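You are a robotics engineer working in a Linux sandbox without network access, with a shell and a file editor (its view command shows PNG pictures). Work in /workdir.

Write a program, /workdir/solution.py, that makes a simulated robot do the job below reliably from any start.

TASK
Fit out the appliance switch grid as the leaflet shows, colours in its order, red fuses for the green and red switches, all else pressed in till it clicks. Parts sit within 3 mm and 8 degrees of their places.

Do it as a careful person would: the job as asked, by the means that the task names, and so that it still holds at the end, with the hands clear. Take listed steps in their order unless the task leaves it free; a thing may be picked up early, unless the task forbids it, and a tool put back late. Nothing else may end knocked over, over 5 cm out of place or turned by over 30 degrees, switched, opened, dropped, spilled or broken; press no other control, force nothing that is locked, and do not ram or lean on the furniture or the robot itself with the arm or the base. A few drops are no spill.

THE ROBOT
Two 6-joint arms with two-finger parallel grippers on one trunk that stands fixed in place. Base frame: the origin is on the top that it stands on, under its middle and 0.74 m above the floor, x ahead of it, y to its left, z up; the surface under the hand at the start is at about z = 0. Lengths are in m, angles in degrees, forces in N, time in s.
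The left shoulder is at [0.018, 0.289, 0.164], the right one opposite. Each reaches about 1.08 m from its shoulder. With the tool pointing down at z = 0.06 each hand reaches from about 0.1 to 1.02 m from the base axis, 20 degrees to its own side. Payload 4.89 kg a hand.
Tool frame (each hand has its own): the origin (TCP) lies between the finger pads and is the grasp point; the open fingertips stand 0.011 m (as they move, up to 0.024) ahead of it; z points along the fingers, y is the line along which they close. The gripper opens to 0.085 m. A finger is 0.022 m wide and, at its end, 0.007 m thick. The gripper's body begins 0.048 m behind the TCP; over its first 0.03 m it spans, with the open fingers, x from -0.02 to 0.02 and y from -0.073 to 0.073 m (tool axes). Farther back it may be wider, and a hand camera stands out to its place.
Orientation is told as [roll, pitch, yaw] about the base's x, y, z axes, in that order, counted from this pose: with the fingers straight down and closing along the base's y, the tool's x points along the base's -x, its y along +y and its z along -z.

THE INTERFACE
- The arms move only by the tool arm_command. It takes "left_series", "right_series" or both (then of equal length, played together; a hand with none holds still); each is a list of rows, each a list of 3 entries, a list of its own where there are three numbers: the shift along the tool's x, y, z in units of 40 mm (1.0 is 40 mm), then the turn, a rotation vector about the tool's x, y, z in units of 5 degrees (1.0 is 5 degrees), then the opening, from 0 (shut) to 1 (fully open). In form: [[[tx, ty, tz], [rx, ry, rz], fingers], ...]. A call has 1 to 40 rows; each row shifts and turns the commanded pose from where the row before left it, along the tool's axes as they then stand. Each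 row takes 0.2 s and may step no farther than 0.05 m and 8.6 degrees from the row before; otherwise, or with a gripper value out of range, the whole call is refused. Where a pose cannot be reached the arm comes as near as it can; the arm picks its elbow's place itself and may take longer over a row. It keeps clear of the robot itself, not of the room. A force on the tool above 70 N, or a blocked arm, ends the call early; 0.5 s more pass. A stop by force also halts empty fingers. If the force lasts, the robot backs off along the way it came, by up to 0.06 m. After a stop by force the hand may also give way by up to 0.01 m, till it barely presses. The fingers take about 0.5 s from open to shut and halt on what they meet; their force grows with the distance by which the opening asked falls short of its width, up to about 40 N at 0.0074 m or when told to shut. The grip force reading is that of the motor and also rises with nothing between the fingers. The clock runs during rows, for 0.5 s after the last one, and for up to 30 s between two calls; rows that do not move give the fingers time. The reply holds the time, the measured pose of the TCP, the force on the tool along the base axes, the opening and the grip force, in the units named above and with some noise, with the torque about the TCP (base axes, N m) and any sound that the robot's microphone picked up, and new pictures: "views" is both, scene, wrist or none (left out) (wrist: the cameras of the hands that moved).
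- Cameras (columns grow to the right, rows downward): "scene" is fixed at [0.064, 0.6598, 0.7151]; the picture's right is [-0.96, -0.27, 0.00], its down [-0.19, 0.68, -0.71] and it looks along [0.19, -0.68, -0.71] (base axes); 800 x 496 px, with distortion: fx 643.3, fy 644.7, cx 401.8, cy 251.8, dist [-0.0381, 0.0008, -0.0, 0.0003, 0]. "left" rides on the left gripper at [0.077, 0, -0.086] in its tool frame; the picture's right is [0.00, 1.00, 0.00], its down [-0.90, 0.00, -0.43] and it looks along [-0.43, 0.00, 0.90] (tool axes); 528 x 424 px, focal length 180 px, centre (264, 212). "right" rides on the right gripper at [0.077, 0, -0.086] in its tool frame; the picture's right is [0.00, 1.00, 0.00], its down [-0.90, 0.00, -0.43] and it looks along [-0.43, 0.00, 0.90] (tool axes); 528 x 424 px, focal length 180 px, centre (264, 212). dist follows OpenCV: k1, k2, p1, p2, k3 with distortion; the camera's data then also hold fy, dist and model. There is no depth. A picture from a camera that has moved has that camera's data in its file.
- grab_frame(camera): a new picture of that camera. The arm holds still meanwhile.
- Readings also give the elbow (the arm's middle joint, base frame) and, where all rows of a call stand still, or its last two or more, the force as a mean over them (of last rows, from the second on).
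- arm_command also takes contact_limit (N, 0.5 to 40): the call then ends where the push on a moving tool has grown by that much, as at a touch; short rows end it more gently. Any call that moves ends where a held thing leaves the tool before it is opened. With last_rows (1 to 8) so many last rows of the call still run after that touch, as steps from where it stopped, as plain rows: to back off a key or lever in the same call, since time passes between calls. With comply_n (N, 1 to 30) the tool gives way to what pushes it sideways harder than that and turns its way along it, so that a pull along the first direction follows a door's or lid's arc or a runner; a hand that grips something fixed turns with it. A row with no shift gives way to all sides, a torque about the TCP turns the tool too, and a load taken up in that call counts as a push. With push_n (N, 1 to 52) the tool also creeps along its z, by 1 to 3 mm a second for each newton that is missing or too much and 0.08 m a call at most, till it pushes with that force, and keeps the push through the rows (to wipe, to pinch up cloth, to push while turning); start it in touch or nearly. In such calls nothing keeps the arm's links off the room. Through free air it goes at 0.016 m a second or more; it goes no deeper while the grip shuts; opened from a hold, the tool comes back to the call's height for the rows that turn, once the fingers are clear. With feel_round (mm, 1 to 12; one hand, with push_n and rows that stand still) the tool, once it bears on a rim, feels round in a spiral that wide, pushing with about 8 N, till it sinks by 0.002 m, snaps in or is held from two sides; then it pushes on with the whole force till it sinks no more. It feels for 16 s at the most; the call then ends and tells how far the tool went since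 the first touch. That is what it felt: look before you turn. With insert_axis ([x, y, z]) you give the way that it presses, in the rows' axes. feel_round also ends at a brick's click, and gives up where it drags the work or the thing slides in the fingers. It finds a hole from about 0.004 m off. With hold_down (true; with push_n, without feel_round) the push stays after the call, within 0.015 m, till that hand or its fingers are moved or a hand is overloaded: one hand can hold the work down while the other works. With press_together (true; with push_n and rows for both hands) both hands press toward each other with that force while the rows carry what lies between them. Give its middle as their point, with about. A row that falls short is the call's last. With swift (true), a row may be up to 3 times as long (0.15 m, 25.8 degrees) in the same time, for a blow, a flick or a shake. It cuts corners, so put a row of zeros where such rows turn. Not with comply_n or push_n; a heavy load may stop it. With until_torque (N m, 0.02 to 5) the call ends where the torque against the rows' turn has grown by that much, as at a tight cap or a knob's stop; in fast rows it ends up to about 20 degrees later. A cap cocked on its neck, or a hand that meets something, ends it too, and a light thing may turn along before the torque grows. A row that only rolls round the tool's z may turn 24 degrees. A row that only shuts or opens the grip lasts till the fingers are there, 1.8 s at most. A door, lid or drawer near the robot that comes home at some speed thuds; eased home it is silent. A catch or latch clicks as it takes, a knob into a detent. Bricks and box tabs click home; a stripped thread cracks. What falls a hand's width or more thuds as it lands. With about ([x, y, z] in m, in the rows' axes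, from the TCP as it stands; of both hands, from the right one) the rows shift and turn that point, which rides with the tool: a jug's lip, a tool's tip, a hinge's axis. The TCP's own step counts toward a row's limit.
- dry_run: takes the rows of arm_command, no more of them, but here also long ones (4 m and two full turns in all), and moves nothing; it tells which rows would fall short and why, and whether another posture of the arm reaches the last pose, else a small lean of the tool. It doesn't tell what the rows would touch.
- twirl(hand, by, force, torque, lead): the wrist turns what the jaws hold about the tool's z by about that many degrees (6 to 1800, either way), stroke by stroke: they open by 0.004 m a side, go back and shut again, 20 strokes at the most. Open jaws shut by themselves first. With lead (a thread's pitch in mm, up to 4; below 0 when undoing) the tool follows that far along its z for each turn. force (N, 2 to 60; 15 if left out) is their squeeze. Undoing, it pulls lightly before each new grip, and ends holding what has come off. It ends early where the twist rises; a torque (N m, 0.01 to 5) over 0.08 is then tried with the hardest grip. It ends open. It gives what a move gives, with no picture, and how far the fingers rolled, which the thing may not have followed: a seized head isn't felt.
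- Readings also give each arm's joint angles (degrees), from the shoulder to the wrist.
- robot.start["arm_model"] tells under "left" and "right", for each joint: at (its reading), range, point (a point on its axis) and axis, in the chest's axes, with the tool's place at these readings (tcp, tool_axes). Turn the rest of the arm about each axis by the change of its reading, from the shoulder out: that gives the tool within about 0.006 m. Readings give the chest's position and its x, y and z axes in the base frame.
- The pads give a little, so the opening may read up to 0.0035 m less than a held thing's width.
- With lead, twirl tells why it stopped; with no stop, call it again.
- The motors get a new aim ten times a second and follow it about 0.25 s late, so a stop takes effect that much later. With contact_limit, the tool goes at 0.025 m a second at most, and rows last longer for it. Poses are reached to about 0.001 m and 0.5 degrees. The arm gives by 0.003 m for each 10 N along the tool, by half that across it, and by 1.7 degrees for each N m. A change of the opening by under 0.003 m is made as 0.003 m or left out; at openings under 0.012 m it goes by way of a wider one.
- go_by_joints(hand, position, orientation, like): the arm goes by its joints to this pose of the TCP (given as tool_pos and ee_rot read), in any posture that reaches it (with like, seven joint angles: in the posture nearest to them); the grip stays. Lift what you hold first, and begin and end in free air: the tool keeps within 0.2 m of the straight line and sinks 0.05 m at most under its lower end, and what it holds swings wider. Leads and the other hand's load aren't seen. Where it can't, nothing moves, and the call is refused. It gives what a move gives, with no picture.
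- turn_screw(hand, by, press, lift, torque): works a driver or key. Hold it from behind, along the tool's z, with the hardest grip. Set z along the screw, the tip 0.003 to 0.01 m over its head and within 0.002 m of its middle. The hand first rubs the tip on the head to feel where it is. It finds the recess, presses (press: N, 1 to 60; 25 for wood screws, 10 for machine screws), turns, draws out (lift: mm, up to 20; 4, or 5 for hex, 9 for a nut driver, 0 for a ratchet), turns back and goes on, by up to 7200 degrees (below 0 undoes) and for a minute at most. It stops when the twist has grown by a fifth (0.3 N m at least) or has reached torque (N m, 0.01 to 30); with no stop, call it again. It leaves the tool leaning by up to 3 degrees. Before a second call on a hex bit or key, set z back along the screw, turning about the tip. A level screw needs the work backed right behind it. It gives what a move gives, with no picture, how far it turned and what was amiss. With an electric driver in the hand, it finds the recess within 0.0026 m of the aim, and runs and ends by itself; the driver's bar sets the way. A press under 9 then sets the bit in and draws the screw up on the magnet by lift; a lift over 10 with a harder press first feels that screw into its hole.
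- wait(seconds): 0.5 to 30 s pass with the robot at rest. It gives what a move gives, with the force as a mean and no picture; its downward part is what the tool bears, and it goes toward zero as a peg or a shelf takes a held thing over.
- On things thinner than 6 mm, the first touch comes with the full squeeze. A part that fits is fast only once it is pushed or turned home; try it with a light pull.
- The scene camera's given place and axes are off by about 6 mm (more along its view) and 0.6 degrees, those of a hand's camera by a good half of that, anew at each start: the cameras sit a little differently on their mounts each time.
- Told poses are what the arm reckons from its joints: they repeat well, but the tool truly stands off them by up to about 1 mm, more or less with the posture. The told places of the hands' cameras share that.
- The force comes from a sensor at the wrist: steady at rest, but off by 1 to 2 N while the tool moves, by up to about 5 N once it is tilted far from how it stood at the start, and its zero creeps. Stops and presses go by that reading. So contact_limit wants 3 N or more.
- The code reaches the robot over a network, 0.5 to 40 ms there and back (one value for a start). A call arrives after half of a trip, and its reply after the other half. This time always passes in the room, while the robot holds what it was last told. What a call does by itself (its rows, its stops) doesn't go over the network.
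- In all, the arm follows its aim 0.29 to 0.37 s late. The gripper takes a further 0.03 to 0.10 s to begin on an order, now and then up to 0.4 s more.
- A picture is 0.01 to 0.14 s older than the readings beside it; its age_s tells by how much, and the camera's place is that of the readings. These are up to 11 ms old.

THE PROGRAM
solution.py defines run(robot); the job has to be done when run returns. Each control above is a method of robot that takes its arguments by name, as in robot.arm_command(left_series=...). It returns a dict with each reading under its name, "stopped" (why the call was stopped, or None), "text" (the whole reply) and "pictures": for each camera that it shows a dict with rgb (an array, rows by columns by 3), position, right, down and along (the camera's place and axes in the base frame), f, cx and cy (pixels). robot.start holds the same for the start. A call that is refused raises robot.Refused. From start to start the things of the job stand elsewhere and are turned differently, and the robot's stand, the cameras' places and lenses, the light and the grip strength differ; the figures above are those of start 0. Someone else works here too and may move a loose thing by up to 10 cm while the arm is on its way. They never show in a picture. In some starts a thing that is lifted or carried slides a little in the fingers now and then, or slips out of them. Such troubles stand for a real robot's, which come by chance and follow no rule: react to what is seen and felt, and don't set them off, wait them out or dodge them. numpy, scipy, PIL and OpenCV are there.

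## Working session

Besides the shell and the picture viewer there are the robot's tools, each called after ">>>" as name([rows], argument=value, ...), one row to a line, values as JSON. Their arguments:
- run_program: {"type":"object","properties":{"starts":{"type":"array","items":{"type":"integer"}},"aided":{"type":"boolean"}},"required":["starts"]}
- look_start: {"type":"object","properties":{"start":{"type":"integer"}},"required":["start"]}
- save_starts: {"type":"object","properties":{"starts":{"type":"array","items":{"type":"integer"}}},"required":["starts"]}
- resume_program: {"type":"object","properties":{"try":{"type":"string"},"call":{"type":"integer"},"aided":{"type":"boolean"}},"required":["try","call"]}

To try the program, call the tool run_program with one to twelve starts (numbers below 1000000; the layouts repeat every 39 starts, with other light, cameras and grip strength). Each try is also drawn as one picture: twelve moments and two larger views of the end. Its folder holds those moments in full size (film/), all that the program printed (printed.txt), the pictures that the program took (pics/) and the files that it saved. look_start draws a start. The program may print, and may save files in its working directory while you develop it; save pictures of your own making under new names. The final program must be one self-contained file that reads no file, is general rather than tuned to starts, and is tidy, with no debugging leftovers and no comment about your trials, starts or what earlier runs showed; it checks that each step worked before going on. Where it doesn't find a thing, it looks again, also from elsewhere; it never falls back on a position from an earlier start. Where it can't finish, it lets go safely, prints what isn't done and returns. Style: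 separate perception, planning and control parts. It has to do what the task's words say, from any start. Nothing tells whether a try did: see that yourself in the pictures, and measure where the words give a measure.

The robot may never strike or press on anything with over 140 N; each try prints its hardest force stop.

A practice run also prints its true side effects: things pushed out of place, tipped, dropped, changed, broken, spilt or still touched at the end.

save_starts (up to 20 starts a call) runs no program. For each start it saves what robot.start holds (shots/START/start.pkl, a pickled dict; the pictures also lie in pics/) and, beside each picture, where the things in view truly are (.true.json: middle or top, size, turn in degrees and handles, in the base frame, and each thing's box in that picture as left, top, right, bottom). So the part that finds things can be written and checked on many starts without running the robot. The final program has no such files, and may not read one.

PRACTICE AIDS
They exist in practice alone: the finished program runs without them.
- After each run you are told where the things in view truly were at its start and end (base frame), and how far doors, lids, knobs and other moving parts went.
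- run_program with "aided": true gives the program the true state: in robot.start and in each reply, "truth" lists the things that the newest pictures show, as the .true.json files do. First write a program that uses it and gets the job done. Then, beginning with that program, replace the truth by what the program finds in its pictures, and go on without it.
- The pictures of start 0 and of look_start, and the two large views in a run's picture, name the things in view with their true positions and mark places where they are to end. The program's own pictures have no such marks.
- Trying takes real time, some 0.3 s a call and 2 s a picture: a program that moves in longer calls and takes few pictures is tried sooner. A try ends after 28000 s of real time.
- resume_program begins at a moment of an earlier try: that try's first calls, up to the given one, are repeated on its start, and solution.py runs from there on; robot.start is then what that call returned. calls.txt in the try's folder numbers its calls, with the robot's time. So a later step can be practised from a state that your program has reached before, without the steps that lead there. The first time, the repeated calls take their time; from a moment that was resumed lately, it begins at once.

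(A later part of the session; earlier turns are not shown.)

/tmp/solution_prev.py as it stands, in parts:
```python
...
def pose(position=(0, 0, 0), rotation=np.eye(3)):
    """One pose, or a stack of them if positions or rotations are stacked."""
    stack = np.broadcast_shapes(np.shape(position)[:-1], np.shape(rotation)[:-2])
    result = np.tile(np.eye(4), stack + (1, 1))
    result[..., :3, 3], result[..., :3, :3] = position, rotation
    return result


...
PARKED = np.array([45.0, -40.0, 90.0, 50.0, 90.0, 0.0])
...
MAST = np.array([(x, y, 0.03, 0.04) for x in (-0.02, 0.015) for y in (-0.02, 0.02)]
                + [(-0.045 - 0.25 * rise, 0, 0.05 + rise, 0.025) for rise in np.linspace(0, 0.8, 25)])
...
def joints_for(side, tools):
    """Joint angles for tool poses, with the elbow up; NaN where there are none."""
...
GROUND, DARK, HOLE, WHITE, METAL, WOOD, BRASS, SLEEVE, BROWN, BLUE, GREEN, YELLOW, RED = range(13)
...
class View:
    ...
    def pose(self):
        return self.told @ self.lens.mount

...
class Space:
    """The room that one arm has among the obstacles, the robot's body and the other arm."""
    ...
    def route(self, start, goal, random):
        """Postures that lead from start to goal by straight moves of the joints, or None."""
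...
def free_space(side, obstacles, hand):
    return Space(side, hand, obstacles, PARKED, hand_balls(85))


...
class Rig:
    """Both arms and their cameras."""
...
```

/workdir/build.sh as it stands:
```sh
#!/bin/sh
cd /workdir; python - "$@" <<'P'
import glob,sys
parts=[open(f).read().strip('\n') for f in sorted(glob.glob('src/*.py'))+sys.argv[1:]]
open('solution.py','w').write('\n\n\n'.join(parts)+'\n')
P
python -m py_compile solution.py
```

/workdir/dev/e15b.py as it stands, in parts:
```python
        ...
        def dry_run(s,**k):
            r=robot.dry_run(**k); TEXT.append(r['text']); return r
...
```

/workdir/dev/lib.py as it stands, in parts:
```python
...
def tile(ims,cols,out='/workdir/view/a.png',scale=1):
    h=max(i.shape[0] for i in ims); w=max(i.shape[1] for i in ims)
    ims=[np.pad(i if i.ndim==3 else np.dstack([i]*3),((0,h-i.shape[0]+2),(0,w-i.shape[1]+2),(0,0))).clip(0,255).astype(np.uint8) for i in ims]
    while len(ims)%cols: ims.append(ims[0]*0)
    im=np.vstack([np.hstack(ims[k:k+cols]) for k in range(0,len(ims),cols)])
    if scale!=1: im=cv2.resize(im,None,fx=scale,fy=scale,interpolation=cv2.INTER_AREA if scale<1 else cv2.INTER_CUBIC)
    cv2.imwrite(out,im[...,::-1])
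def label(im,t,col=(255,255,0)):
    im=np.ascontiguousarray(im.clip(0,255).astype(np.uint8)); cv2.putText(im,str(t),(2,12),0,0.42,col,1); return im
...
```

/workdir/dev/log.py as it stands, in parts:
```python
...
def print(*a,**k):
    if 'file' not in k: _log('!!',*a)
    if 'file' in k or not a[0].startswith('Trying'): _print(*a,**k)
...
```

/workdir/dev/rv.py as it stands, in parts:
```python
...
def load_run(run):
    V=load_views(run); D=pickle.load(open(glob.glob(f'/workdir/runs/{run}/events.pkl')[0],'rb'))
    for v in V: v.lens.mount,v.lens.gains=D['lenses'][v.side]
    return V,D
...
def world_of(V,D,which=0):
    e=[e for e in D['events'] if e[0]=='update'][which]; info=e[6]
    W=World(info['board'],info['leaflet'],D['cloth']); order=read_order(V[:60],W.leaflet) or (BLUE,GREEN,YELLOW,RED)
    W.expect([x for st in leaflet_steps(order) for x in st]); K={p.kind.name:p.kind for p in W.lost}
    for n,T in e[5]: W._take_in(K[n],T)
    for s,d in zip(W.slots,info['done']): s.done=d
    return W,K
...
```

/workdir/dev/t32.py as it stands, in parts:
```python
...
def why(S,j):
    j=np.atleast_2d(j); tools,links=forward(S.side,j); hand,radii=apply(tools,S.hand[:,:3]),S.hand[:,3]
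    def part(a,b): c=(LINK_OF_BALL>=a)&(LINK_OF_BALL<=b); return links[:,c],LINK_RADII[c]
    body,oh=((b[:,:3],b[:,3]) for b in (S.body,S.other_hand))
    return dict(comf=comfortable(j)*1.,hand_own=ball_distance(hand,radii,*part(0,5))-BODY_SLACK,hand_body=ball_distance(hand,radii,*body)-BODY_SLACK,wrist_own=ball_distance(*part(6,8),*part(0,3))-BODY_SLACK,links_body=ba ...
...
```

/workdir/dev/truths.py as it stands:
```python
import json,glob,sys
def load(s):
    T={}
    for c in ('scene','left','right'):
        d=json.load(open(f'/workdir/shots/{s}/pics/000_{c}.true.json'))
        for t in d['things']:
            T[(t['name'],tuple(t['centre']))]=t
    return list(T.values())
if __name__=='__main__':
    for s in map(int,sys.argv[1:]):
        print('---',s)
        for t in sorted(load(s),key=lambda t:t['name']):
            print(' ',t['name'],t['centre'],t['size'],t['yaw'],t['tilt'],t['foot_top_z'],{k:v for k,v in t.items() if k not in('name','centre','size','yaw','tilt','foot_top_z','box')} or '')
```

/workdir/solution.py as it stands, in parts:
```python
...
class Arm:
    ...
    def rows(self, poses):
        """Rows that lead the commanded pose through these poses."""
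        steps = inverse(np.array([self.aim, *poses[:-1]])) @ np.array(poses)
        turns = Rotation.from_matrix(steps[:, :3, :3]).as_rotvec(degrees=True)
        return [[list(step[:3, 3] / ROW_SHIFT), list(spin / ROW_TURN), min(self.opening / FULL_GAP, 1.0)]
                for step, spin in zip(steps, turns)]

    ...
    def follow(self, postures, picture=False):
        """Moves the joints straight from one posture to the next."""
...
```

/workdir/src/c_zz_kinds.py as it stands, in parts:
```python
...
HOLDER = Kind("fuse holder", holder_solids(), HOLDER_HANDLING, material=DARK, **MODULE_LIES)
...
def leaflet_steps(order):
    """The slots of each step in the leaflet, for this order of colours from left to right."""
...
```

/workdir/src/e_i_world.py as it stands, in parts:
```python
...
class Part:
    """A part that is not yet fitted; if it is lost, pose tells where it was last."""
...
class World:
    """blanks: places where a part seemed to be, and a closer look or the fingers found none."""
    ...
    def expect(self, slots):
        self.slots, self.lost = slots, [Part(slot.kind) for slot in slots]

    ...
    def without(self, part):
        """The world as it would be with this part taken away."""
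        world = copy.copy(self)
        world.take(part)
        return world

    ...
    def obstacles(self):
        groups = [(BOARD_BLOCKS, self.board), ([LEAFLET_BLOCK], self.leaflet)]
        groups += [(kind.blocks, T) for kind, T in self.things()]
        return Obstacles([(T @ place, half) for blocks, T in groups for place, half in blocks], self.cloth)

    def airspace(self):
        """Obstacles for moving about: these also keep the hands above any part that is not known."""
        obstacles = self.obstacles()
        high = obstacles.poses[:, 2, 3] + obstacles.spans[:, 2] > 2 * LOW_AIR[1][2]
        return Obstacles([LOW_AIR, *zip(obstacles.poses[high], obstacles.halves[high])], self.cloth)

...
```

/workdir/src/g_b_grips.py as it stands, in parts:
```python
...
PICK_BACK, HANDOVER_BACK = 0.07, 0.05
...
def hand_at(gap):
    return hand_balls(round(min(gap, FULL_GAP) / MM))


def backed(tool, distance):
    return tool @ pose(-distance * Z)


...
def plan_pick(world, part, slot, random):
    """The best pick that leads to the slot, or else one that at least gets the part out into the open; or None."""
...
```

```bash
cd /workdir && sed -n 1,400p runs/024_start181/log.txt | grep -n "PICK\|!!" | sed -n 1,22p | cut -c1-200; grep -n "dry_run" runs/024_start181/calls.txt | sed -n '1,2p;60,75p' | cut -c1-200; sed -n 305,320p runs/024_start181/calls.txt | cut -c1-200; cat dev/rv.py | head -60
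```

```text
50:[94 165s 372r p44] PICK blue switch right at 287.0 176.5 26.0 -49.0 -89.6 95.3 w 32.0 open 39.0 merit 37 tilt 3
93:[125 254s 463r p51] PICK green switch right at 265.7 235.3 25.3 8.2 119.5 125.7 w 32.0 open 46.0 merit 38 tilt 3
136:[156 311s 529r p58] PICK yellow switch right at 208.2 331.0 25.4 -86.8 9.9 -11.3 w 32.0 open 46.0 merit 38 tilt 3
180:[188 371s 610r p65] PICK red switch left at 357.8 151.7 25.7 -19.0 114.3 -119.7 w 32.0 open 39.0 merit 37 tilt 3
222:[217 421s 681r p72] PICK fuse holder right at 175.8 256.3 25.7 -84.6 -21.6 23.3 w 32.0 open 46.0 merit 38 tilt 3
264:[246 475s 759r p79] PICK fuse holder right at 110.5 248.8 13.0 -86.0 -4.1 2.9 w 32.0 open 46.0 merit 38 tilt 4
308:[278 536s 844r p86] PICK fuse holder right at 111.8 117.9 13.1 -85.6 9.4 -9.7 w 32.0 open 46.0 merit 38 tilt 4
352:[310 594s 933r p93] PICK fuse holder right at 279.2 364.1 19.9 -95.0 40.2 -65.2 w 32.0 open 46.0 merit 35 tilt 23
355:[314 601s 938r p93] !! Trying again: the arm cannot follow the way
356:[314 601s 939r p93] PICK fuse holder right at 279.2 364.1 19.9 -95.0 40.2 -65.2 w 32.0 open 46.0 merit 35 tilt 23
358:[316 603s 940r p93] !! Trying again: the arm cannot follow the way
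359:[316 603s 941r p93] PICK fuse holder right at 279.2 364.1 19.9 -95.0 40.2 -65.2 w 32.0 open 46.0 merit 35 tilt 23
361:[318 604s 942r p93] !! Trying again: the arm cannot follow the way
362:[318 604s 943r p93] PICK fuse holder right at 279.2 364.1 19.9 -95.0 40.2 -65.2 w 32.0 open 46.0 merit 35 tilt 23
364:[320 606s 944r p93] !! Trying again: the arm cannot follow the way
365:[320 606s 945r p93] PICK fuse holder right at 279.2 364.1 19.9 -95.0 40.2 -65.2 w 32.0 open 46.0 merit 35 tilt 23
367:[322 608s 946r p93] !! Trying again: the arm cannot follow the way
368:[322 608s 947r p93] PICK fuse holder right at 279.2 364.1 19.9 -95.0 40.2 -65.2 w 32.0 open 46.0 merit 35 tilt 23
370:[324 609s 948r p93] !! Trying again: the arm cannot follow the way
371:[324 609s 949r p93] PICK fuse holder right at 279.2 364.1 19.9 -95.0 40.2 -65.2 w 32.0 open 46.0 merit 35 tilt 23
373:[326 611s 950r p93] !! Trying again: the arm cannot follow the way
374:[326 611s 951r p93] PICK fuse holder right at 279.2 364.1 19.9 -95.0 40.2 -65.2 w 32.0 open 46.0 merit 35 tilt 23
3:3 3.9 s dry_run
5:5 8.6 s dry_run
160:160 317.6 s dry_run
166:166 330.9 s dry_run
169:169 335.0 s dry_run
176:176 346.5 s dry_run
178:178 350.7 s dry_run
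190:190 373.9 s dry_run
196:196 384.7 s dry_run
199:199 388.8 s dry_run
206:206 401.1 s dry_run
208:208 405.2 s dry_run
219:219 426.0 s dry_run
225:225 436.6 s dry_run
228:228 441.4 s dry_run
235:235 453.9 s dry_run
237:237 458.1 s dry_run
248:248 478.1 s dry_run
305 586.9 s arm_command
306 588.6 s arm_command
307 590.3 s arm_command
308 591.8 s arm_command
309 592.9 s arm_command
310 594.5 s arm_command
311 597.2 s arm_command
312 597.2 s dry_run
313 601.3 s arm_command
314 601.4 s dry_run
315 602.9 s arm_command
316 602.9 s dry_run
317 604.5 s arm_command
318 604.6 s dry_run
319 606.2 s arm_command
320 606.2 s dry_run
from lib import *
def load_run(run):
    V=load_views(run); D=pickle.load(open(glob.glob(f'/workdir/runs/{run}/events.pkl')[0],'rb'))
    for v in V: v.lens.mount,v.lens.gains=D['lenses'][v.side]
    return V,D
def kinds(order=(BLUE,GREEN,YELLOW,RED)):
    return {k.name:k for k in [*SWITCHES.values(),HOLDER,PLATE,*FUSES.values(),CAP,strip_kind(order)]}
def world_of(V,D,which=0):
    e=[e for e in D['events'] if e[0]=='update'][which]; info=e[6]
    W=World(info['board'],info['leaflet'],D['cloth']); order=read_order(V[:60],W.leaflet) or (BLUE,GREEN,YELLOW,RED)
    W.expect([x for st in leaflet_steps(order) for x in st]); K={p.kind.name:p.kind for p in W.lost}
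    for n,T in e[5]: W._take_in(K[n],T)
    for s,d in zip(W.slots,info['done']): s.done=d
    return W,K
def show(V,D,pics,K=None,size=260,cols=4,margin=14,both=True):
    K=K or kinds(); ims=[]
    for e in D['events']:
        if e[0] in('held','confirm') and e[2][0] in pics:
            v=V[e[2][0]]; k=K[e[1]]
            a=overlay(v,[(k.shape,e[5]),(k.shape,e[3],(255,0,255))][:1+both],box='auto',size=size,margin=margin)
            ims.append(label(a,f'{e[2][0]} {e[0]} {e[6]:.2f}'))
    tile(ims,cols)
if __name__=='__main__':
    V,D=load_run(sys.argv[1]); show(V,D,[int(a) for a in sys.argv[2:]])
```

```bash
cd /workdir && cat src/i_scout.py src/g_a_looks.py
```

```text
# ----------------------------------------------------------------------------
# Control: looking about
# ----------------------------------------------------------------------------

SAFE_HEIGHT, NEARBY = 0.38, 0.13
UNSEEN = Obstacles([(pose((0.6, 0, 0.135)), (0.33, 0.9, 0.135))])
BOX_CORNERS = grid([-0.05, 0.05], [-0.05, 0.05], [0.05]).reshape(-1, 3)


def overlook(rig):
    """Finds the board, the leaflet and the clutter from high up. Returns the world and the views."""
    for arm in rig.arms.values():
        arm.move(shifted(arm.aim, (SAFE_HEIGHT - arm.aim[2, 3]) * Z))
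    views = []
    for shift in ((0, 0, 0), (-0.04, -0.04, 0.03), (0.04, 0.04, 0.06)):
        views += rig.tour(overview_stations(np.array(shift)), UNSEEN)
        board, board_share = find_board(views)
        leaflet, leaflet_share = find_leaflet(views, board)
        if min(board_share, leaflet_share) > 0.33:
            balance_white(views, leaflet)
            return World(board, leaflet, find_cloth(views)), views
    raise Trouble("the box or the leaflet is not to be seen")


def looking_spaces(rig, world):
    return {side: free_space(side, world.airspace(), arm.bulk()) for side, arm in rig.arms.items()}


def look_over(rig, world, low, high, count=4):
    """Fresh views of the table between two corners."""
    return rig.tour(survey_stations(looking_spaces(rig, world), low, high, count), world.airspace())


def survey(rig, world, overviews):
    """Looks closely at all the table, and fixes the cameras' mounts, the board and the leaflet. Returns the views."""
    spaces = looking_spaces(rig, world)
    stations = [station for space in spaces.values() for station in calibration_stations(space, world.board)]
    stations += survey_stations(spaces, *world.region(), known=[forward(*station)[0][0] for station in stations])
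    views = rig.tour(stations, world.airspace())
    of_box = [view for view in overviews + views if view.sees(apply(world.board, BOX_CORNERS)).sum() >= 3
              and np.linalg.norm(view.eye - world.board[:3, 3]) < 0.45]
    world.board = levelled(calibrate(Shape(FIRM_SOLIDS, 5 * MM), of_box, world.board))
    card = Shape(leaflet_solids(), 8 * MM)
    world.leaflet = levelled(refine(card, overviews + views, world.leaflet[None], firmness(LEVEL))[0])
    world.cloth = find_cloth(overviews + views)
    return views


def read_leaflet(rig, world, views):
    """The order of the colours, from more views of the drawing if these do not tell."""
    drawing = apply(world.leaflet, np.mean(DRAWN_SWITCHES) * MM * Y)[:2]
    for reach in (0.04, 0.06, 0.09):
        order = read_order(views, world.leaflet)
        if order is not None:
            return order
        views = look_over(rig, world, drawing - reach, drawing + reach / 2, 6)
    raise Trouble("the leaflet's colours cannot be read")


def check_board(rig, world):
    """Looks whether the board is still in its place, and finds it anew if it is not."""
    views = look_over(rig, world, world.board[:2, 3] - 0.04, world.board[:2, 3] + 0.04, 3)
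    if views and world.follow_board(views, []) is not None:
        return
    views += rig.tour(overview_stations(np.zeros(3)), world.airspace())
    board, share = find_board(views)
    if share > DOUBTFUL:
        world.move_board(board)
    if world.follow_board(views, []) is None:
        raise Trouble("the box is not to be seen")


def seek(rig, world, part):
    """Looks for a lost part: where it was last, then all over the table, then beyond."""
    areas = [(*world.region(), True), (*world.region(0.15), False)]
    if part.pose is not None:
        areas.insert(0, (*np.clip([part.pose[:2, 3] - NEARBY, part.pose[:2, 3] + NEARBY], *world.region(0.15)), True))
    part.sought = True
    check_board(rig, world)
    for low, high, wary in areas:
        views = look_over(rig, world, low, high)
        if views:
            world.update(views, low, high, wary)
        if part not in world.lost:
            return
    world.blanks.clear()
# ----------------------------------------------------------------------------
# Planning: where to look from
# ----------------------------------------------------------------------------

LOOK_ROOM = 0.012
OVERVIEWS = (((0.45, 0.52, 0.32), 0), ((0.33, 0.32, 0.32), 0), ((0.5, 0.22, 0.32), 0), ((0.33, 0.08, 0.32), 0),
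             ((0.36, 0.0, 0.32), -22))


def free_space(side, obstacles, hand):
    return Space(side, hand, obstacles, PARKED, hand_balls(85))


def overview_stations(shift):
    """High postures, clear of anything on the table, that show all of it between them."""
    return [(side, joints_for(side, pose((place + shift) * MIRROR[side], tool_axes(0, pitch)))[0])
            for side in SIDES for place, pitch in OVERVIEWS]


def tools_at(eyes, yaws, pitches):
    """All tool poses with these turns that put the camera at one of these places."""
    axes = np.array([tool_axes(yaw, pitch) for yaw in yaws for pitch in pitches])
    tools = np.tile(np.eye(4), (len(eyes), len(axes), 1, 1))
    tools[..., :3, :3], tools[..., :3, 3] = axes, eyes[:, None] - axes @ CAMERA_PLACE
    return tools.reshape(-1, 4, 4)


def sight(tools, targets):
    """How well the camera shows each target from each tool pose, and along which direction."""
    cameras = tools @ CAMERA_MOUNT
    rays = targets - cameras[:, None, :3, 3]
    local = rays @ cameras[:, :3, :3]
    across, down = (local[..., axis] / np.maximum(local[..., 2], 1e-4) for axis in (0, 1))
    framed = (np.abs(across) < 1.2) & (down > -0.95) & (down < 0.03)
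    steep = -unit(rays)[..., 2] > 0.6
    return framed * steep * np.minimum(0.2 / np.linalg.norm(rays, axis=-1), 1.25) ** 2, unit(rays)


def choose_stations(spaces, tools, targets, count, known=(), cover=None):
    """Picks postures till each target is shown about count times, from unlike directions.

    spaces: the free space of each arm that may look; known: tool poses from which it is shown already."""
    options = [(side, joints_for(side, tools)) for side in spaces]
    usable = np.array([comfortable(joints) for _, joints in options])
    quality, directions = sight(tools, targets)
    novelty, wanted = np.ones_like(quality), np.full(len(targets), float(count))

    def note(tool):
        shown, along = (values[0] for values in sight(tool[None], targets))
        wanted[:] -= np.minimum(1.5 * shown, 1)
        np.minimum(novelty, np.where(shown > 0.4, np.linalg.norm(directions - along, axis=-1) / 0.7, 1), out=novelty)

    for tool in known:
        note(tool)
    stations = []
    for _ in range(400):
        gains = (quality * novelty) @ np.clip(wanted, 0, 2) * usable.any(axis=0)
        best = gains.argmax()
        if gains[best] < 0.2 + 0.02 * len(targets):
            break
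        if cover is not None:
            eye = apply(tools[best], CAMERA_PLACE)
            hidden = (cover.cast(eye[None], targets - eye)[0] < 1) & (quality[best] > 0)
            if hidden.any():
                quality[best, hidden] = 0
                continue
        able = [(side, joints[best]) for (side, joints), reaches in zip(options, usable[:, best])
                if reaches and spaces[side].room(joints[best])[0] > LOOK_ROOM]
        usable[:, best] = False
        if able:
            stations.append(min(able, key=lambda station: np.abs(station[1] - PARKED) @ JOINT_WEIGHTS))
            note(tools[best])
    return stations


def survey_stations(spaces, low, high, count=4, known=()):
    """Low postures that show the table between two corners from several sides."""
    targets = grid(*(np.arange(a, b, 0.035) for a, b in zip(low, high)), [0.02]).reshape(-1, 3)
    eyes = grid(*(np.arange(a - 0.04, b + 0.05, 0.045) for a, b in zip(low, high)), [0.205]).reshape(-1, 3)
    return choose_stations(spaces, tools_at(eyes, range(0, 360, 45), [0]), targets, count, known)


def calibration_stations(space, board):
    """Postures that show the box with the hand turned all ways."""
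    stations = []
    for yaw in range(0, 360, 72):
        tools = [pose(board[:3, 3] + (0, 0, height) + ahead * turn(Z, yaw + more) @ X, tool_axes(yaw + more))
                 for height in (0.16, 0.2) for more in (0, 18, -18, 36) for ahead in (0.04, 0.07)]
        joints = joints_for(space.side, tools)
        stations += [(space.side, posture) for posture in joints[space.room(joints) > LOOK_ROOM][:1]]
    return stations
```

```bash
cd /workdir/dev && cat lib.py | head -40; sed -n 348,358p ../runs/024_start181/log.txt; cat t20.py; ls *.py
```

```text
import glob,pickle,sys,time,os,json
os.environ.setdefault('OMP_NUM_THREADS','1'); os.environ.setdefault('OPENBLAS_NUM_THREADS','1')
sys.path.insert(0,'/workdir/dev')
for f in sorted(glob.glob('/workdir/src/*.py')): exec(compile(open(f).read(),f,'exec'))
cv2.setNumThreads(1)
np.set_printoptions(suppress=True,linewidth=200,precision=4)
import truths
def robot_balls(side,joints,gaps):
    out=[MAST]
    for s in SIDES:
        T,l=forward(s,joints[s]); out.append(np.c_[l[0],LINK_RADII][:-3 if s==side else None])
        if s!=side: out.append(placed(T[0],hand_balls(round(gaps[s]*1000))))
    return np.vstack(out)
def load_views(run):
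    L=pickle.load(open(glob.glob(f'/workdir/runs/{run}/views.pkl')[0],'rb')); lens={s:Lens() for s in SIDES}
    V=[]
    for d in L:
        if d['picture']['rgb'].ndim<3: d['picture']['rgb']=cv2.imdecode(d['picture']['rgb'],1)
        v=View(d['picture'],d['side'],lens[d['side']],hand_balls(round(d['gaps'][d['side']]*1000))[:-2],robot_balls(d['side'],d['joints'],d['gaps'])); v.log=d; V.append(v)
    return V
def png_views(pattern,mounts=None,gap=85):
    lens={s:Lens() for s in SIDES}; V=[]
    for s,m in (mounts or {}).items(): lens[s].mount=pose(np.array(m[:3])*MM,Rotation.from_rotvec(m[3:],degrees=True).as_matrix())
    for f in sorted(glob.glob(pattern)):
        side=f[:-4].split('_')[-1]
        if side=='scene': continue
        d=json.load(open(f[:-3]+'json')); d['rgb']=cv2.imread(f)[...,::-1].copy()
        v=View(d,side,lens[side],hand_balls(gap)[:-2],MAST); v.name=f.split('/')[-1][:-4]; V.append(v)
    return V
def tile(ims,cols,out='/workdir/view/a.png',scale=1):
    h=max(i.shape[0] for i in ims); w=max(i.shape[1] for i in ims)
    ims=[np.pad(i if i.ndim==3 else np.dstack([i]*3),((0,h-i.shape[0]+2),(0,w-i.shape[1]+2),(0,0))).clip(0,255).astype(np.uint8) for i in ims]
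    while len(ims)%cols: ims.append(ims[0]*0)
    im=np.vstack([np.hstack(ims[k:k+cols]) for k in range(0,len(ims),cols)])
    if scale!=1: im=cv2.resize(im,None,fx=scale,fy=scale,interpolation=cv2.INTER_AREA if scale<1 else cv2.INTER_CUBIC)
    cv2.imwrite(out,im[...,::-1])
def label(im,t,col=(255,255,0)):
    im=np.ascontiguousarray(im.clip(0,255).astype(np.uint8)); cv2.putText(im,str(t),(2,12),0,0.42,col,1); return im
def overlay(view,items,zoom=2,box=None,gamma=0.8,margin=8,size=None,lines=False):
    """items: (shape,pose[,colour]); box: crop x0,y0,x1,y1 or 'auto'"""
[309 593s 929r p92]    text: head pan, tilt: [11.3, 65.7]
[310 594s 932r p93]    text: head pan, tilt: [11.3, 65.7]
[310 594s 932r p93]   board d 0.2 -0.1 -0.1 0.0 0.2 0.0
[310 594s 932r p93]   clicked True
[310 594s 933r p93] PICK fuse holder right at 279.2 364.1 19.9 -95.0 40.2 -65.2 w 32.0 open 46.0 merit 35 tilt 23
[311 597s 935r p93]    text: head pan, tilt: [11.3, 65.7]
[313 601s 938r p93]    text: head pan, tilt: [11.3, 65.7]
[314 601s 938r p93] !! Trying again: the arm cannot follow the way
[314 601s 939r p93] PICK fuse holder right at 279.2 364.1 19.9 -95.0 40.2 -65.2 w 32.0 open 46.0 merit 35 tilt 23
[315 603s 940r p93]    text: head pan, tilt: [11.3, 65.7]
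[316 603s 940r p93] !! Trying again: the arm cannot follow the way
from t10 import *
def sim(s,verbose=False):
    W,V,order=make_world(s); rnd=np.random.default_rng(0); out=[]; T0=time.time()
    for slot in W.slots:
        parts=[p for p in W.loose if p.kind is slot.kind]
        if not parts: out.append('-'); slot.done=True; continue
        part=parts[0]; t=time.time()
        r=plan_pick(W,part,slot,rnd)
        if r is None: out.append('NOPICK:'+slot.kind.name); W.loose.remove(part); slot.done=True; continue
        side,grip=r.side,r.grip; tool=part.pose@r.reach; room=pick_rooms(W.without(part).obstacles(),side,tool[None],grip.width,r.opening)[0]; W.loose.remove(part); txt=f'{side[0]}{room*1000:.0f}'
        tilt=np.degrees(np.arccos(-tool[2,2])); lean=difference(r.reach,grip.pose)[1]
        txt+=f"m{r.merit:.0f}d{(r.leeway*1000+6):.0f}"+(f't{tilt:.0f}' if tilt>8 else '')+(f'L{lean:.0f}' if lean>1 else '')
        if plan_seating(W,slot,side,grip) is None:
            h=plan_handover(W,slot,side,grip,1.5*MM,rnd)
            txt+=('X' if plan_put_down(W,side,np.vstack([placed(inverse(grip.pose),part.kind.balls),hand_at(grip.width)])) is not None else 'XX') if h is None else f'>{hands_apart(grip,[h[0]])[0]*1000:.0f}'
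        dt=time.time()-t
        if r.merit<44 or dt>3 or 'X' in txt or verbose: out.append(f'{slot.kind.name.split()[-1][:3]}:{txt}({dt:.0f}s)')
        slot.done=True
    print(s,' '.join(out),f'{time.time()-T0:.0f}s',flush=True)
if __name__=='__main__':
    for s in sys.argv[1:]: sim(int(s))
arm0.py
ba.py
base.py
e11.py
e12.py
e13.py
e14.py
e15.py
e15b.py
e16.py
ed.py
exp1.py
fitcol.py
fitcol2.py
gt.py
kin.py
layout.py
lib.py
log.py
m1.py
m2.py
m3.py
m4.py
m5.py
m6.py
m7.py
m8.py
measure.py
mont.py
ovh.py
rect.py
rv.py
sheet.py
stats1.py
t1.py
t10.py
t11.py
t12.py
t13.py
t14.py
t2.py
t20.py
t21.py
t22.py
t23.py
t3.py
t30.py
t31.py
t32.py
t33.py
t34.py
t35.py
t36.py
t37.py
t38.py
t39.py
t4.py
t40.py
t41.py
t42.py
t43.py
t44.py
t45.py
t46.py
t47.py
t48.py
t49.py
t5.py
t50.py
t6.py
t7.py
t8.py
t9.py
truths.py
```

```bash
cd /workdir && for d in runs/02[2-4]_start*; do echo -n "${d##*/}:$(grep -c 'head pan' $d/log.txt) "; done; echo; python - <<'P'
import pickle,glob
for f in sorted(glob.glob('shots/*/start.pkl'),key=lambda s:int(s.split('/')[1]))[:45]:
    d=pickle.load(open(f,'rb')); print(f.split('/')[1],[ (k,d[k]) for k in d if 'head' in k], [round(v,2) for v in d['pictures']['scene']['position']],end=' | ')
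P
```

```text
022_start157:0 022_start164:0 022_start177:0 022_start184:0 022_start190:0 022_start192:0 023_start157:0 023_start174:0 023_start179:0 023_start182:0 023_start187:0 023_start189:0 024_start172:0 024_start176:0 024_start181:251 024_start185:0 024_start191:0 024_start193:0 
0 [] [np.float64(0.06), np.float64(0.66), np.float64(0.72)] | 1 [] [np.float64(-0.18), np.float64(-0.02), np.float64(1.4)] | 2 [] [np.float64(0.1), np.float64(0.88), np.float64(0.72)] | 3 [] [np.float64(0.03), np.float64(0.74), np.float64(0.69)] | 4 [] [np.float64(0.14), np.float64(0.67), np.float64(0.74)] | 5 [] [np.float64(0.21), np.float64(0.77), np.float64(0.7)] | 6 [] [np.float64(-0.32), np.float64(-0.36), np.float64(0.88)] | 7 [] [np.float64(0.18), np.float64(-0.84), np.float64(0.48)] | 8 [] [np.float64(-0.06), np.float64(0.06), np.float64(1.13)] | 9 [] [np.float64(-0.04), np.float64(-0.17), np.float64(1.38)] | 10 [] [np.float64(0.04), np.float64(-0.22), np.float64(1.02)] | 11 [] [np.float64(0.01), np.float64(0.69), np.float64(0.6)] | 12 [] [np.float64(0.11), np.float64(0.8), np.float64(0.62)] | 13 [] [np.float64(0.17), np.float64(0.72), np.float64(0.68)] | 14 [] [np.float64(0.07), np.float64(0.22), np.float64(1.04)] | 15 [] [np.float64(0.09), np.float64(-0.75), np.float64(0.54)] | 16 [] [np.float64(-0.01), np.float64(0.69), np.float64(0.66)] | 17 [] [np.float64(0.07), np.float64(0.78), np.float64(0.69)] | 18 [] [np.float64(0.23), np.float64(0.88), np.float64(0.54)] | 19 [] [np.float64(0.09), np.float64(-0.66), np.float64(0.69)] | 20 [] [np.float64(0.15), np.float64(0.75), np.float64(0.64)] | 21 [] [np.float64(0.27), np.float64(0.68), np.float64(0.74)] | 22 [] [np.float64(0.0), np.float64(-0.67), np.float64(0.7)] | 23 [] [np.float64(0.08), np.float64(-0.78), np.float64(0.51)] | 24 []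 [np.float64(0.15), np.float64(0.81), np.float64(0.53)] | 25 [] [np.float64(-0.2), np.float64(0.73), np.float64(0.76)] | 26 [] [np.float64(0.1), np.float64(-0.21), np.float64(1.01)] | 27 [] [np.float64(-0.07), np.float64(-0.07), np.float64(1.43)] | 28 [] [np.float64(0.15), np.float64(0.12), np.float64(1.04)] | 29 [] [np.float64(0.14), np.float64(-0.62), np.float64(0.72)] | 30 [] [np.float64(0.05), np.float64(-0.61), np.float64(0.63)] | 31 [] [np.float64(-0.02), np.float64(-0.64), np.float64(0.69)] | 32 [] [np.float64(0.12), np.float64(-0.63), np.float64(0.63)] | 33 [] [np.float64(0.08), np.float64(-0.63), np.float64(0.67)] | 34 [] [np.float64(0.04), np.float64(-0.1), np.float64(1.1)] | 35 [] [np.float64(0.15), np.float64(-0.82), np.float64(0.55)] | 36 [] [np.float64(0.03), np.float64(-0.12), np.float64(1.09)] | 37 [] [np.float64(0.12), np.float64(0.04), np.float64(1.04)] | 38 [] [np.float64(0.06), np.float64(0.06), np.float64(1.11)] | 39 [] [np.float64(0.17), np.float64(0.76), np.float64(0.55)] | 
```

```bash
cd /workdir && cat > dev/probe181.py <<'P'
import pickle
def run(robot):
    rig=Rig(robot)
    D=pickle.load(open('/workdir/runs/024_start181/events.pkl','rb'))
    e=[e for e in D['events'] if e[0]=='update'][0]; info=e[6]
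    W=World(info['board'],info['leaflet'],D['cloth'])
    W.expect([x for st in leaflet_steps((BLUE,GREEN,YELLOW,RED)) for x in st])
    part=Part(HOLDER,pose((0.2792,0.3641,0.0199),Rotation.from_rotvec([-95.0,40.2,-65.2],degrees=True).as_matrix()))
P
ls runs/024_start181 runs/024_start181/film | head -40; cat dev/t32.py | head -40
```

```text
runs/024_start181:
calls.txt
events.pkl
film
film.png
log.txt
pics
printed.txt
solution.py
views.pkl

runs/024_start181/film:
00_0s.png
01_29s.png
02_61s.png
03_86s.png
04_116s.png
05_157s.png
06_231s.png
07_286s.png
08_355s.png
09_440s.png
10_547s.png
11_641s.png
from rv import *
def why(S,j):
    j=np.atleast_2d(j); tools,links=forward(S.side,j); hand,radii=apply(tools,S.hand[:,:3]),S.hand[:,3]
    def part(a,b): c=(LINK_OF_BALL>=a)&(LINK_OF_BALL<=b); return links[:,c],LINK_RADII[c]
    body,oh=((b[:,:3],b[:,3]) for b in (S.body,S.other_hand))
    return dict(comf=comfortable(j)*1.,hand_own=ball_distance(hand,radii,*part(0,5))-BODY_SLACK,hand_body=ball_distance(hand,radii,*body)-BODY_SLACK,wrist_own=ball_distance(*part(6,8),*part(0,3))-BODY_SLACK,links_body=ball_distance(*part(2,8),*body)-BODY_SLACK,links_oh=ball_distance(*part(2,8),*oh)-BODY_SLACK,hand_obs=S.obstacles.distance(hand,radii),links_obs=S.obstacles.distance(*part(3,8))-LINK_SLACK)
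if __name__=='__main__':
  V,D=load_run('020_start125'); W,K=world_of(V,D); p=[p for p in W.loose if 'yellow' in p.kind.name][0]; print(numbers(p.pose))
  h=p.kind.handling; poses,widths,depths,merits=grips_all_round(h.fitting+h.lifting,h.symmetries); tools=p.pose@poses; ok=tools[:,2,2]<-0.5
  tools,widths=tools[ok],widths[ok]
  for side in SIDES:
    j=joints_for(side,tools); c=comfortable(j); print(side,len(j),c.sum(),np.isfinite(j).all(1).sum())
    if c.any():
        S=free_space(side,W.obstacles(p),hand_at(0.04)); w=why(S,j[c]); m=np.min([v for k,v in w.items() if k!='comf'],0)
        for i in np.argsort(-m)[:200:40]: print(j[c][i].round(),f'tilt {np.degrees(np.arccos(-tools[c][i,2,2])):.0f}',{k:round(v[i]*1000) for k,v in w.items() if k!='comf'})
  r=np.hypot(*(np.array(VOLUME)[:2,:1]*0).ravel()); top=(W.cloth<0.003).sum(2)
  ims=[V[k].rgb for k in (1,46)]; ims.append(cv2.resize(np.uint8(top*14)[::-1,::-1][:, :100],None,fx=5,fy=5,interpolation=0)); tile(ims,3)
```

View /workdir/runs/024_start181/film/11_641s.png

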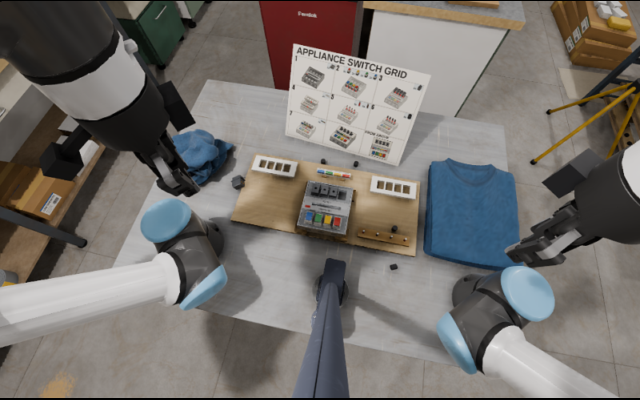

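>>> save_starts(starts=[181])

```text
shots/181: start.pkl, pics/000_scene.true.json, pics/000_right.true.json, pics/000_left.true.json
```

```bash
cd /workdir && python - <<'P'
import pickle
d=pickle.load(open('shots/181/start.pkl','rb'))
print({k:v for k,v in d.items() if k not in('pictures','arm_model','text')}); print(d.get('text')); print({k:v for k,v in d['pictures']['scene'].items() if k!='rgb'})
P
cd dev; cat > t51.py <<'P'
from t32 import *
V,D=load_run('024_start181'); W,K=world_of(V,D)
for s in W.slots[:7]: s.done=True
keep=[p for p in W.loose if not ('switch' in p.kind.name or (p.kind is HOLDER and p.pose[1,3]<0.3))]; W.loose=keep
p=[p for p in W.loose if p.kind is HOLDER][0]; slot=W.slots[7]
pk=plan_pick(W,p,slot,np.random.default_rng(0)); print(pk.side,pk.merit)
tool=p.pose@pk.reach
for T in (backed(tool,PICK_BACK),tool):
    j=joints_for(pk.side,T); S=free_space(pk.side,W.without(p).obstacles(),hand_at(pk.opening)); print(j.round(1),{k:round(v[0]*1000) for k,v in why(S,j).items()})
j0=V[-1].log['joints']; print(j0)
S=Space(pk.side,hand_at(pk.opening),W.airspace(),PARKED,hand_at(0.04)); R=S.route(j0['right'],joints_for(pk.side,backed(tool,PICK_BACK))[0],np.random.default_rng(0)); print(R)
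pickle.dump(dict(route=R,tool=tool),open('/workdir/dev/p181.pkl','wb'))
P
python t51.py
```

```text
{'stopped': None, 'clock': 0.0, 'left_tool_pos': [0.5621, 0.5452, 0.3011], 'left_ee_rot': [0.0, 0.0, 0.0], 'left_ft_force': [0.0, 0.0, 0.0], 'left_ft_torque': [0.0, 0.0, 0.0], 'left_finger_gap': 0.0851, 'left_finger_force': 0.1, 'left_joint angles': [-29.0, 1.4, 0.0, 95.3, 96.7, 90.0, -29.0], 'left_elbow': [0.073, 0.4189, 0.589], 'right_tool_pos': [0.6532, -0.2819, 0.2718], 'right_ee_rot': [0.0, 0.0, 0.0], 'right_ft_force': [0.0, 0.0, 0.0], 'right_ft_torque': [0.0, 0.0, 0.0], 'right_finger_gap': 0.0851, 'right_finger_force': 0.0, 'right_joint angles': [0.4, 14.6, 0.0, 84.4, 99.0, 90.0, 0.4], 'right_elbow': [0.167, -0.412, 0.575], 'chest position': [-0.0, 0.0001, 0.1642], 'chest axes': [[1.0, 0.0, 0.0], [0.0, 1.0, 0.0], [0.0, 0.0, 1.0]], 'head pan, tilt': [11.3, 65.7]}
clock: 0.0
left_tool_pos: [0.5621, 0.5452, 0.3011]
left_ee_rot: [0.0, 0.0, 0.0]
left_ft_force: [0.0, 0.0, 0.0]
left_ft_torque: [0.0, 0.0, 0.0]
left_finger_gap: 0.0851
left_finger_force: 0.1
left_joint angles: [-29.0, 1.4, 0.0, 95.3, 96.7, 90.0, -29.0]
left_elbow: [0.073, 0.4189, 0.589]
right_tool_pos: [0.6532, -0.2819, 0.2718]
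right_ee_rot: [0.0, 0.0, 0.0]
right_ft_force: [0.0, 0.0, 0.0]
right_ft_torque: [0.0, 0.0, 0.0]
right_finger_gap: 0.0851
right_finger_force: 0.0
right_joint angles: [0.4, 14.6, 0.0, 84.4, 99.0, 90.0, 0.4]
right_elbow: [0.167, -0.412, 0.575]
chest position: [-0.0, 0.0001, 0.1642]
chest axes: [[1.0, 0.0, 0.0], [0.0, 1.0, 0.0], [0.0, 0.0, 1.0]]
head pan, tilt: [11.3, 65.7]
{'position': array([-0.099 ,  0.0122,  0.8358]), 'right': array([ 0.1962, -0.9806,  0.    ]), 'down': array([-0.894 , -0.1789, -0.4107]), 'along': array([ 0.4028,  0.0806, -0.9118]), 'f': 346.5, 'cx': 401.8, 'cy': 251.8, 'fy': 347.2, 'dist': array([-0.0381,  0.0008, -0.    ,  0.0003,  0.    ]), 'model': 'radial', 'age_s': 0.017}
right 35.078666830812026
[[  73.7   60.9   33.    84.2  110.7 -131.4]] {'comf': 1000, 'hand_own': 68, 'hand_body': 7, 'wrist_own': 237, 'links_body': 14, 'links_oh': 80, 'hand_obs': 31, 'links_obs': 28}
[[  72.    60.    44.5   95.4  111.  -133.1]] {'comf': 1000, 'hand_own': 68, 'hand_body': 30, 'wrist_own': 237, 'links_body': 14, 'links_oh': 141, 'hand_obs': 7, 'links_obs': 28}
{'left': array([ 40.6,   0.4, 126. , 125.9,  90.1, -49.4]), 'right': array([ 43.8, -40.2,  89.9,  49.7,  89.9,  -1.4])}
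[[  73.6951   60.9029   33.0388   84.2468  110.7372 -131.3717]]
```

```bash
cd /workdir && cp solution.py /tmp/sol_024.py && cat > dev/probe181.py <<'P'
def run(robot):
    rig=Rig(robot); arm=rig.arms['right']; arm.opening=0.046
    goal=np.array([73.6951,60.9029,33.0388,84.2468,110.7372,-131.3717])
    def play(poses,picture=False,rehearse=False,**o):
        for first in range(0,len(poses),40):
            part=poses[first:first+40]
            t=robot.dry_run(right_series=arm.rows(part))['text']; print(len(poses),t[:700])
            if 'fall short' in t:
                for k in range(0,len(part),2): print(k+1,joints_for('right',part[k])[0].round())
            break
        raise Trouble
    arm.play=play
    for g in (goal,):
        try: arm.follow([g])
        except Trouble: pass
P
./build.sh dev/probe181.py
```

```text
(no output)
```

>>> resume_program(try="024_start181", call=315)

```text
start 181: the program ran to its end; ended at 603 s after 1 calls; force stops 0; side effects: none; picture: runs/026_start181/film.png
truly, at the start (base frame, m): blue fridge switch middle [0.287, 0.176, 0.025], turned 33.0 degrees; fuse holder middle [0.112, 0.117, 0.012], turned -102.0 degrees; fuse cap middle [0.421, 0.105, 0.009], turned -60.0 degrees; green hood switch middle [0.265, 0.235, 0.025], turned -98.0 degrees; fuse holder middle [0.111, 0.248, 0.012], turned -85.0 degrees; fuse cap middle [0.435, -0.008, 0.009], turned -88.0 degrees; fuse holder middle [0.176, 0.256, 0.024], turned -61.0 degrees; fuse cap middle [0.108, -0.17, 0.008], turned 26.0 degrees; red hob switch middle [0.357, 0.152, 0.025], turned 109.0 degrees; fuse holder middle [0.28, 0.364, 0.02], turned 98.0 degrees; fuse cap middle [0.222, -0.158, 0.021], turned -34.0 degrees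; cover plate middle [0.36, 0.26, 0.024], turned -90.0 degrees; cover plate middle [0.36, -0.14, 0.024], turned -90.0 degrees; name strip middle [0.37, 0.06, 0.025], turned -90.0 degrees; blue work t-shirt middle [0.328, 0.529, 0.054], its own corners (two of the hem, then the upper outer ends) [[0.417, 0.5, 0.002], [0.368, 0.518, 0.001], [0.431, 0.59, 0.016], [0.401, 0.572, 0.005]], the middle of its top edge [0.298, 0.534, 0.098], 10% lying open; switch grid leaflet middle [0.579, 0.045, 0.133], turned -97.0 degrees
truly, at the end (base frame, m): blue fridge switch middle [0.193, 0.102, 0.046], turned -90.0 degrees; fuse holder middle [0.289, 0.046, 0.043], turned -90.0 degrees; fuse cap middle [0.421, 0.105, 0.009], turned -60.0 degrees; green hood switch middle [0.193, 0.074, 0.046], turned -90.0 degrees; fuse holder middle [0.289, 0.074, 0.043], turned -90.0 degrees; fuse cap middle [0.435, -0.008, 0.009], turned -88.0 degrees; yellow washer switch middle [0.193, 0.046, 0.046], turned -90.0 degrees; fuse holder middle [0.289, 0.102, 0.043], turned -90.0 degrees; fuse cap middle [0.108, -0.17, 0.008], turned 26.0 degrees; red hob switch middle [0.193, 0.018, 0.046], turned 90.0 degrees; fuse holder middle [0.28, 0.364, 0.02], turned 99.0 degrees; fuse cap middle [0.222, -0.158, 0.021], turned -33.0 degrees; cover plate middle [0.36, 0.26, 0.024], turned -90.0 degrees; cover plate middle [0.36, -0.14, 0.024], turned -90.0 degrees; name strip middle [0.37, 0.06, 0.025], turned -90.0 degrees
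26 right hand would fall short: row 23, 24 (row 23: the arm would meet the robot's body; short by 0.024 m and 4.0 degrees; no clear posture reaches the last pose from here; it does with the tool turned by [13.0, 7.0, 2.0] degrees about the base axes)
1 [ 44. -38.  89.  50.  90.  -4.]
3 [ 47. -29.  83.  54.  92. -16.]
5 [ 50. -19.  78.  57.  94. -28.]
7 [ 53. -10.  73.  60.  96. -40.]
9 [ 55.  -1.  68.  63.  98. -52.]
11 [ 58.   9.  62.  66. 100. -64.]
13 [ 61.  18.  57.  69. 102. -76.]
15 [ 63.  26.  52.  72. 104. -87.]
17 [ 66.  35.  48.  75. 105. -98.]
19 [  68.   43.   43.   78.  107. -108.]
21 [  71.   51.   39.   81.  109. -119.]
23 [  73.   59.   34.   84.  110. -129.]
25 [  74.   61.   33.   84.  111. -131.]
```

>>> save_starts(starts=[200,201,202,203,204,205,206,207,208,209,210,211,212,213,214,215,216,217,218,219])

```text
shots/200: start.pkl, pics/000_scene.true.json, pics/000_right.true.json, pics/000_left.true.json
shots/201: start.pkl, pics/000_scene.true.json, pics/000_right.true.json, pics/000_left.true.json
shots/202: start.pkl, pics/000_scene.true.json, pics/000_right.true.json, pics/000_left.true.json
shots/203: start.pkl, pics/000_scene.true.json, pics/000_right.true.json, pics/000_left.true.json
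shots/204: start.pkl, pics/000_scene.true.json, pics/000_right.true.json, pics/000_left.true.json
shots/205: start.pkl, pics/000_scene.true.json, pics/000_right.true.json, pics/000_left.true.json
shots/206: start.pkl, pics/000_scene.true.json, pics/000_right.true.json, pics/000_left.true.json
shots/207: start.pkl, pics/000_scene.true.json, pics/000_right.true.json, pics/000_left.true.json
shots/208: start.pkl, pics/000_scene.true.json, pics/000_right.true.json, pics/000_left.true.json
shots/209: start.pkl, pics/000_scene.true.json, pics/000_right.true.json, pics/000_left.true.json
shots/210: start.pkl, pics/000_scene.true.json, pics/000_right.true.json, pics/000_left.true.json
shots/211: start.pkl, pics/000_scene.true.json, pics/000_right.true.json, pics/000_left.true.json
shots/212: start.pkl, pics/000_scene.true.json, pics/000_right.true.json, pics/000_left.true.json
shots/213: start.pkl, pics/000_scene.true.json, pics/000_right.true.json, pics/000_left.true.json
shots/214: start.pkl, pics/000_scene.true.json, pics/000_right.true.json, pics/000_left.true.json
shots/215: start.pkl, pics/000_scene.true.json, pics/000_right.true.json, pics/000_left.true.json
shots/216: start.pkl, pics/000_scene.true.json, pics/000_right.true.json, pics/000_left.true.json
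shots/217: start.pkl, pics/000_scene.true.json, pics/000_right.true.json, pics/000_left.true.json
shots/218: start.pkl, pics/000_scene.true.json, pics/000_right.true.json, pics/000_left.true.json
shots/219: start.pkl, pics/000_scene.true.json, pics/000_right.true.json, pics/000_left.true.json
```

>>> save_starts(starts=[220,221,222,223,224,225,226,227,228,229,230,231,232,233,234,235,236,237,238,239])

```text
shots/220: start.pkl, pics/000_scene.true.json, pics/000_right.true.json, pics/000_left.true.json
shots/221: start.pkl, pics/000_scene.true.json, pics/000_right.true.json, pics/000_left.true.json
shots/222: start.pkl, pics/000_scene.true.json, pics/000_right.true.json, pics/000_left.true.json
shots/223: start.pkl, pics/000_scene.true.json, pics/000_right.true.json, pics/000_left.true.json
shots/224: start.pkl, pics/000_scene.true.json, pics/000_right.true.json, pics/000_left.true.json
shots/225: start.pkl, pics/000_scene.true.json, pics/000_right.true.json, pics/000_left.true.json
shots/226: start.pkl, pics/000_scene.true.json, pics/000_right.true.json, pics/000_left.true.json
shots/227: start.pkl, pics/000_scene.true.json, pics/000_right.true.json, pics/000_left.true.json
shots/228: start.pkl, pics/000_scene.true.json, pics/000_right.true.json, pics/000_left.true.json
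shots/229: start.pkl, pics/000_scene.true.json, pics/000_right.true.json, pics/000_left.true.json
shots/230: start.pkl, pics/000_scene.true.json, pics/000_right.true.json, pics/000_left.true.json
shots/231: start.pkl, pics/000_scene.true.json, pics/000_right.true.json, pics/000_left.true.json
shots/232: start.pkl, pics/000_scene.true.json, pics/000_right.true.json, pics/000_left.true.json
shots/233: start.pkl, pics/000_scene.true.json, pics/000_right.true.json, pics/000_left.true.json
shots/234: start.pkl, pics/000_scene.true.json, pics/000_right.true.json, pics/000_left.true.json
shots/235: start.pkl, pics/000_scene.true.json, pics/000_right.true.json, pics/000_left.true.json
shots/236: start.pkl, pics/000_scene.true.json, pics/000_right.true.json, pics/000_left.true.json
shots/237: start.pkl, pics/000_scene.true.json, pics/000_right.true.json, pics/000_left.true.json
shots/238: start.pkl, pics/000_scene.true.json, pics/000_right.true.json, pics/000_left.true.json
shots/239: start.pkl, pics/000_scene.true.json, pics/000_right.true.json, pics/000_left.true.json
```

```bash
cd /workdir && python - <<'P'
import pickle,glob,numpy as np
n=0
for f in sorted(glob.glob('shots/*/start.pkl'),key=lambda s:int(s.split('/')[1])):
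    d=pickle.load(open(f,'rb')); n+=1; s=d['pictures']['scene']
    am=d['arm_model']
    if any('head' in k for k in d) or abs(s['position'][1])<0.45: print(f.split('/')[1],[d[k] for k in d if 'head' in k], np.round(s['position'],3),round(s['f']))
print(n)
P
```

```text
1 [] [-0.184 -0.018  1.404] 643
6 [] [-0.316 -0.356  0.884] 605
8 [] [-0.063  0.058  1.127] 484
9 [] [-0.04  -0.173  1.382] 602
10 [] [ 0.039 -0.22   1.022] 530
14 [] [0.074 0.216 1.038] 602
26 [] [ 0.101 -0.214  1.008] 534
27 [] [-0.072 -0.074  1.43 ] 643
28 [] [0.147 0.116 1.036] 521
34 [] [ 0.043 -0.096  1.104] 384
36 [] [ 0.027 -0.12   1.088] 484
37 [] [0.116 0.036 1.04 ] 525
38 [] [0.059 0.064 1.111] 497
181 [[11.3, 65.7]] [-0.099  0.012  0.836] 346
201 [] [-0.008 -0.009  1.186] 471
203 [] [-0.218 -0.256  1.061] 616
204 [] [ 0.128 -0.075  1.005] 464
206 [] [ 0.113 -0.004  1.033] 525
207 [] [0.019 0.192 0.988] 540
210 [] [-0.034 -0.104  1.06 ] 474
211 [] [-0.017 -0.082  1.085] 544
214 [] [1.000e-03 4.900e-02 1.034e+00] 474
215 [] [-0.065 -0.045  1.429] 627
219 [] [-0.062 -0.096  1.443] 643
220 [] [-0.098  0.054  1.098] 494
221 [] [0.165 0.027 1.028] 462
222 [] [-0.079 -0.055  1.035] 541
223 [] [0.115 0.133 1.064] 628
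224 [] [0.048 0.03  1.   ] 539
225 [] [ 0.02  -0.32   0.937] 511
226 [] [-0.002  0.112  1.008] 548
227 [] [-0.046 -0.134  1.418] 591
231 [[-1.8, 61.6]] [-0.092 -0.002  0.84 ] 378
234 [] [ 0.082 -0.07   1.04 ] 538
236 [] [-0.285 -0.347  0.716] 551
81
```

```bash
cd /workdir/dev && cat > t52.py <<'P'
from lib import *
ims=[]
for s in (181,231,6,236,225,203):
    d=pickle.load(open(f'/workdir/shots/{s}/start.pkl','rb')); p=d['pictures']['scene']; im=p['rgb'].copy()
    R=np.array([p['right'],p['down'],p['along']]); L=(MAST[:,:3]-p['position'])@R.T
    for (x,y,z),r in zip(L,MAST[:,3]):
        if z>0.05: cv2.circle(im,(int(p['cx']+p['f']*x/z),int(p['cy']+p['f']*y/z)),int(p['f']*r/z),(255,0,0),1)
    ims.append(label(im,s))
tile(ims,2,scale=0.75)
P
python t52.py
```

```text
(no output)
```

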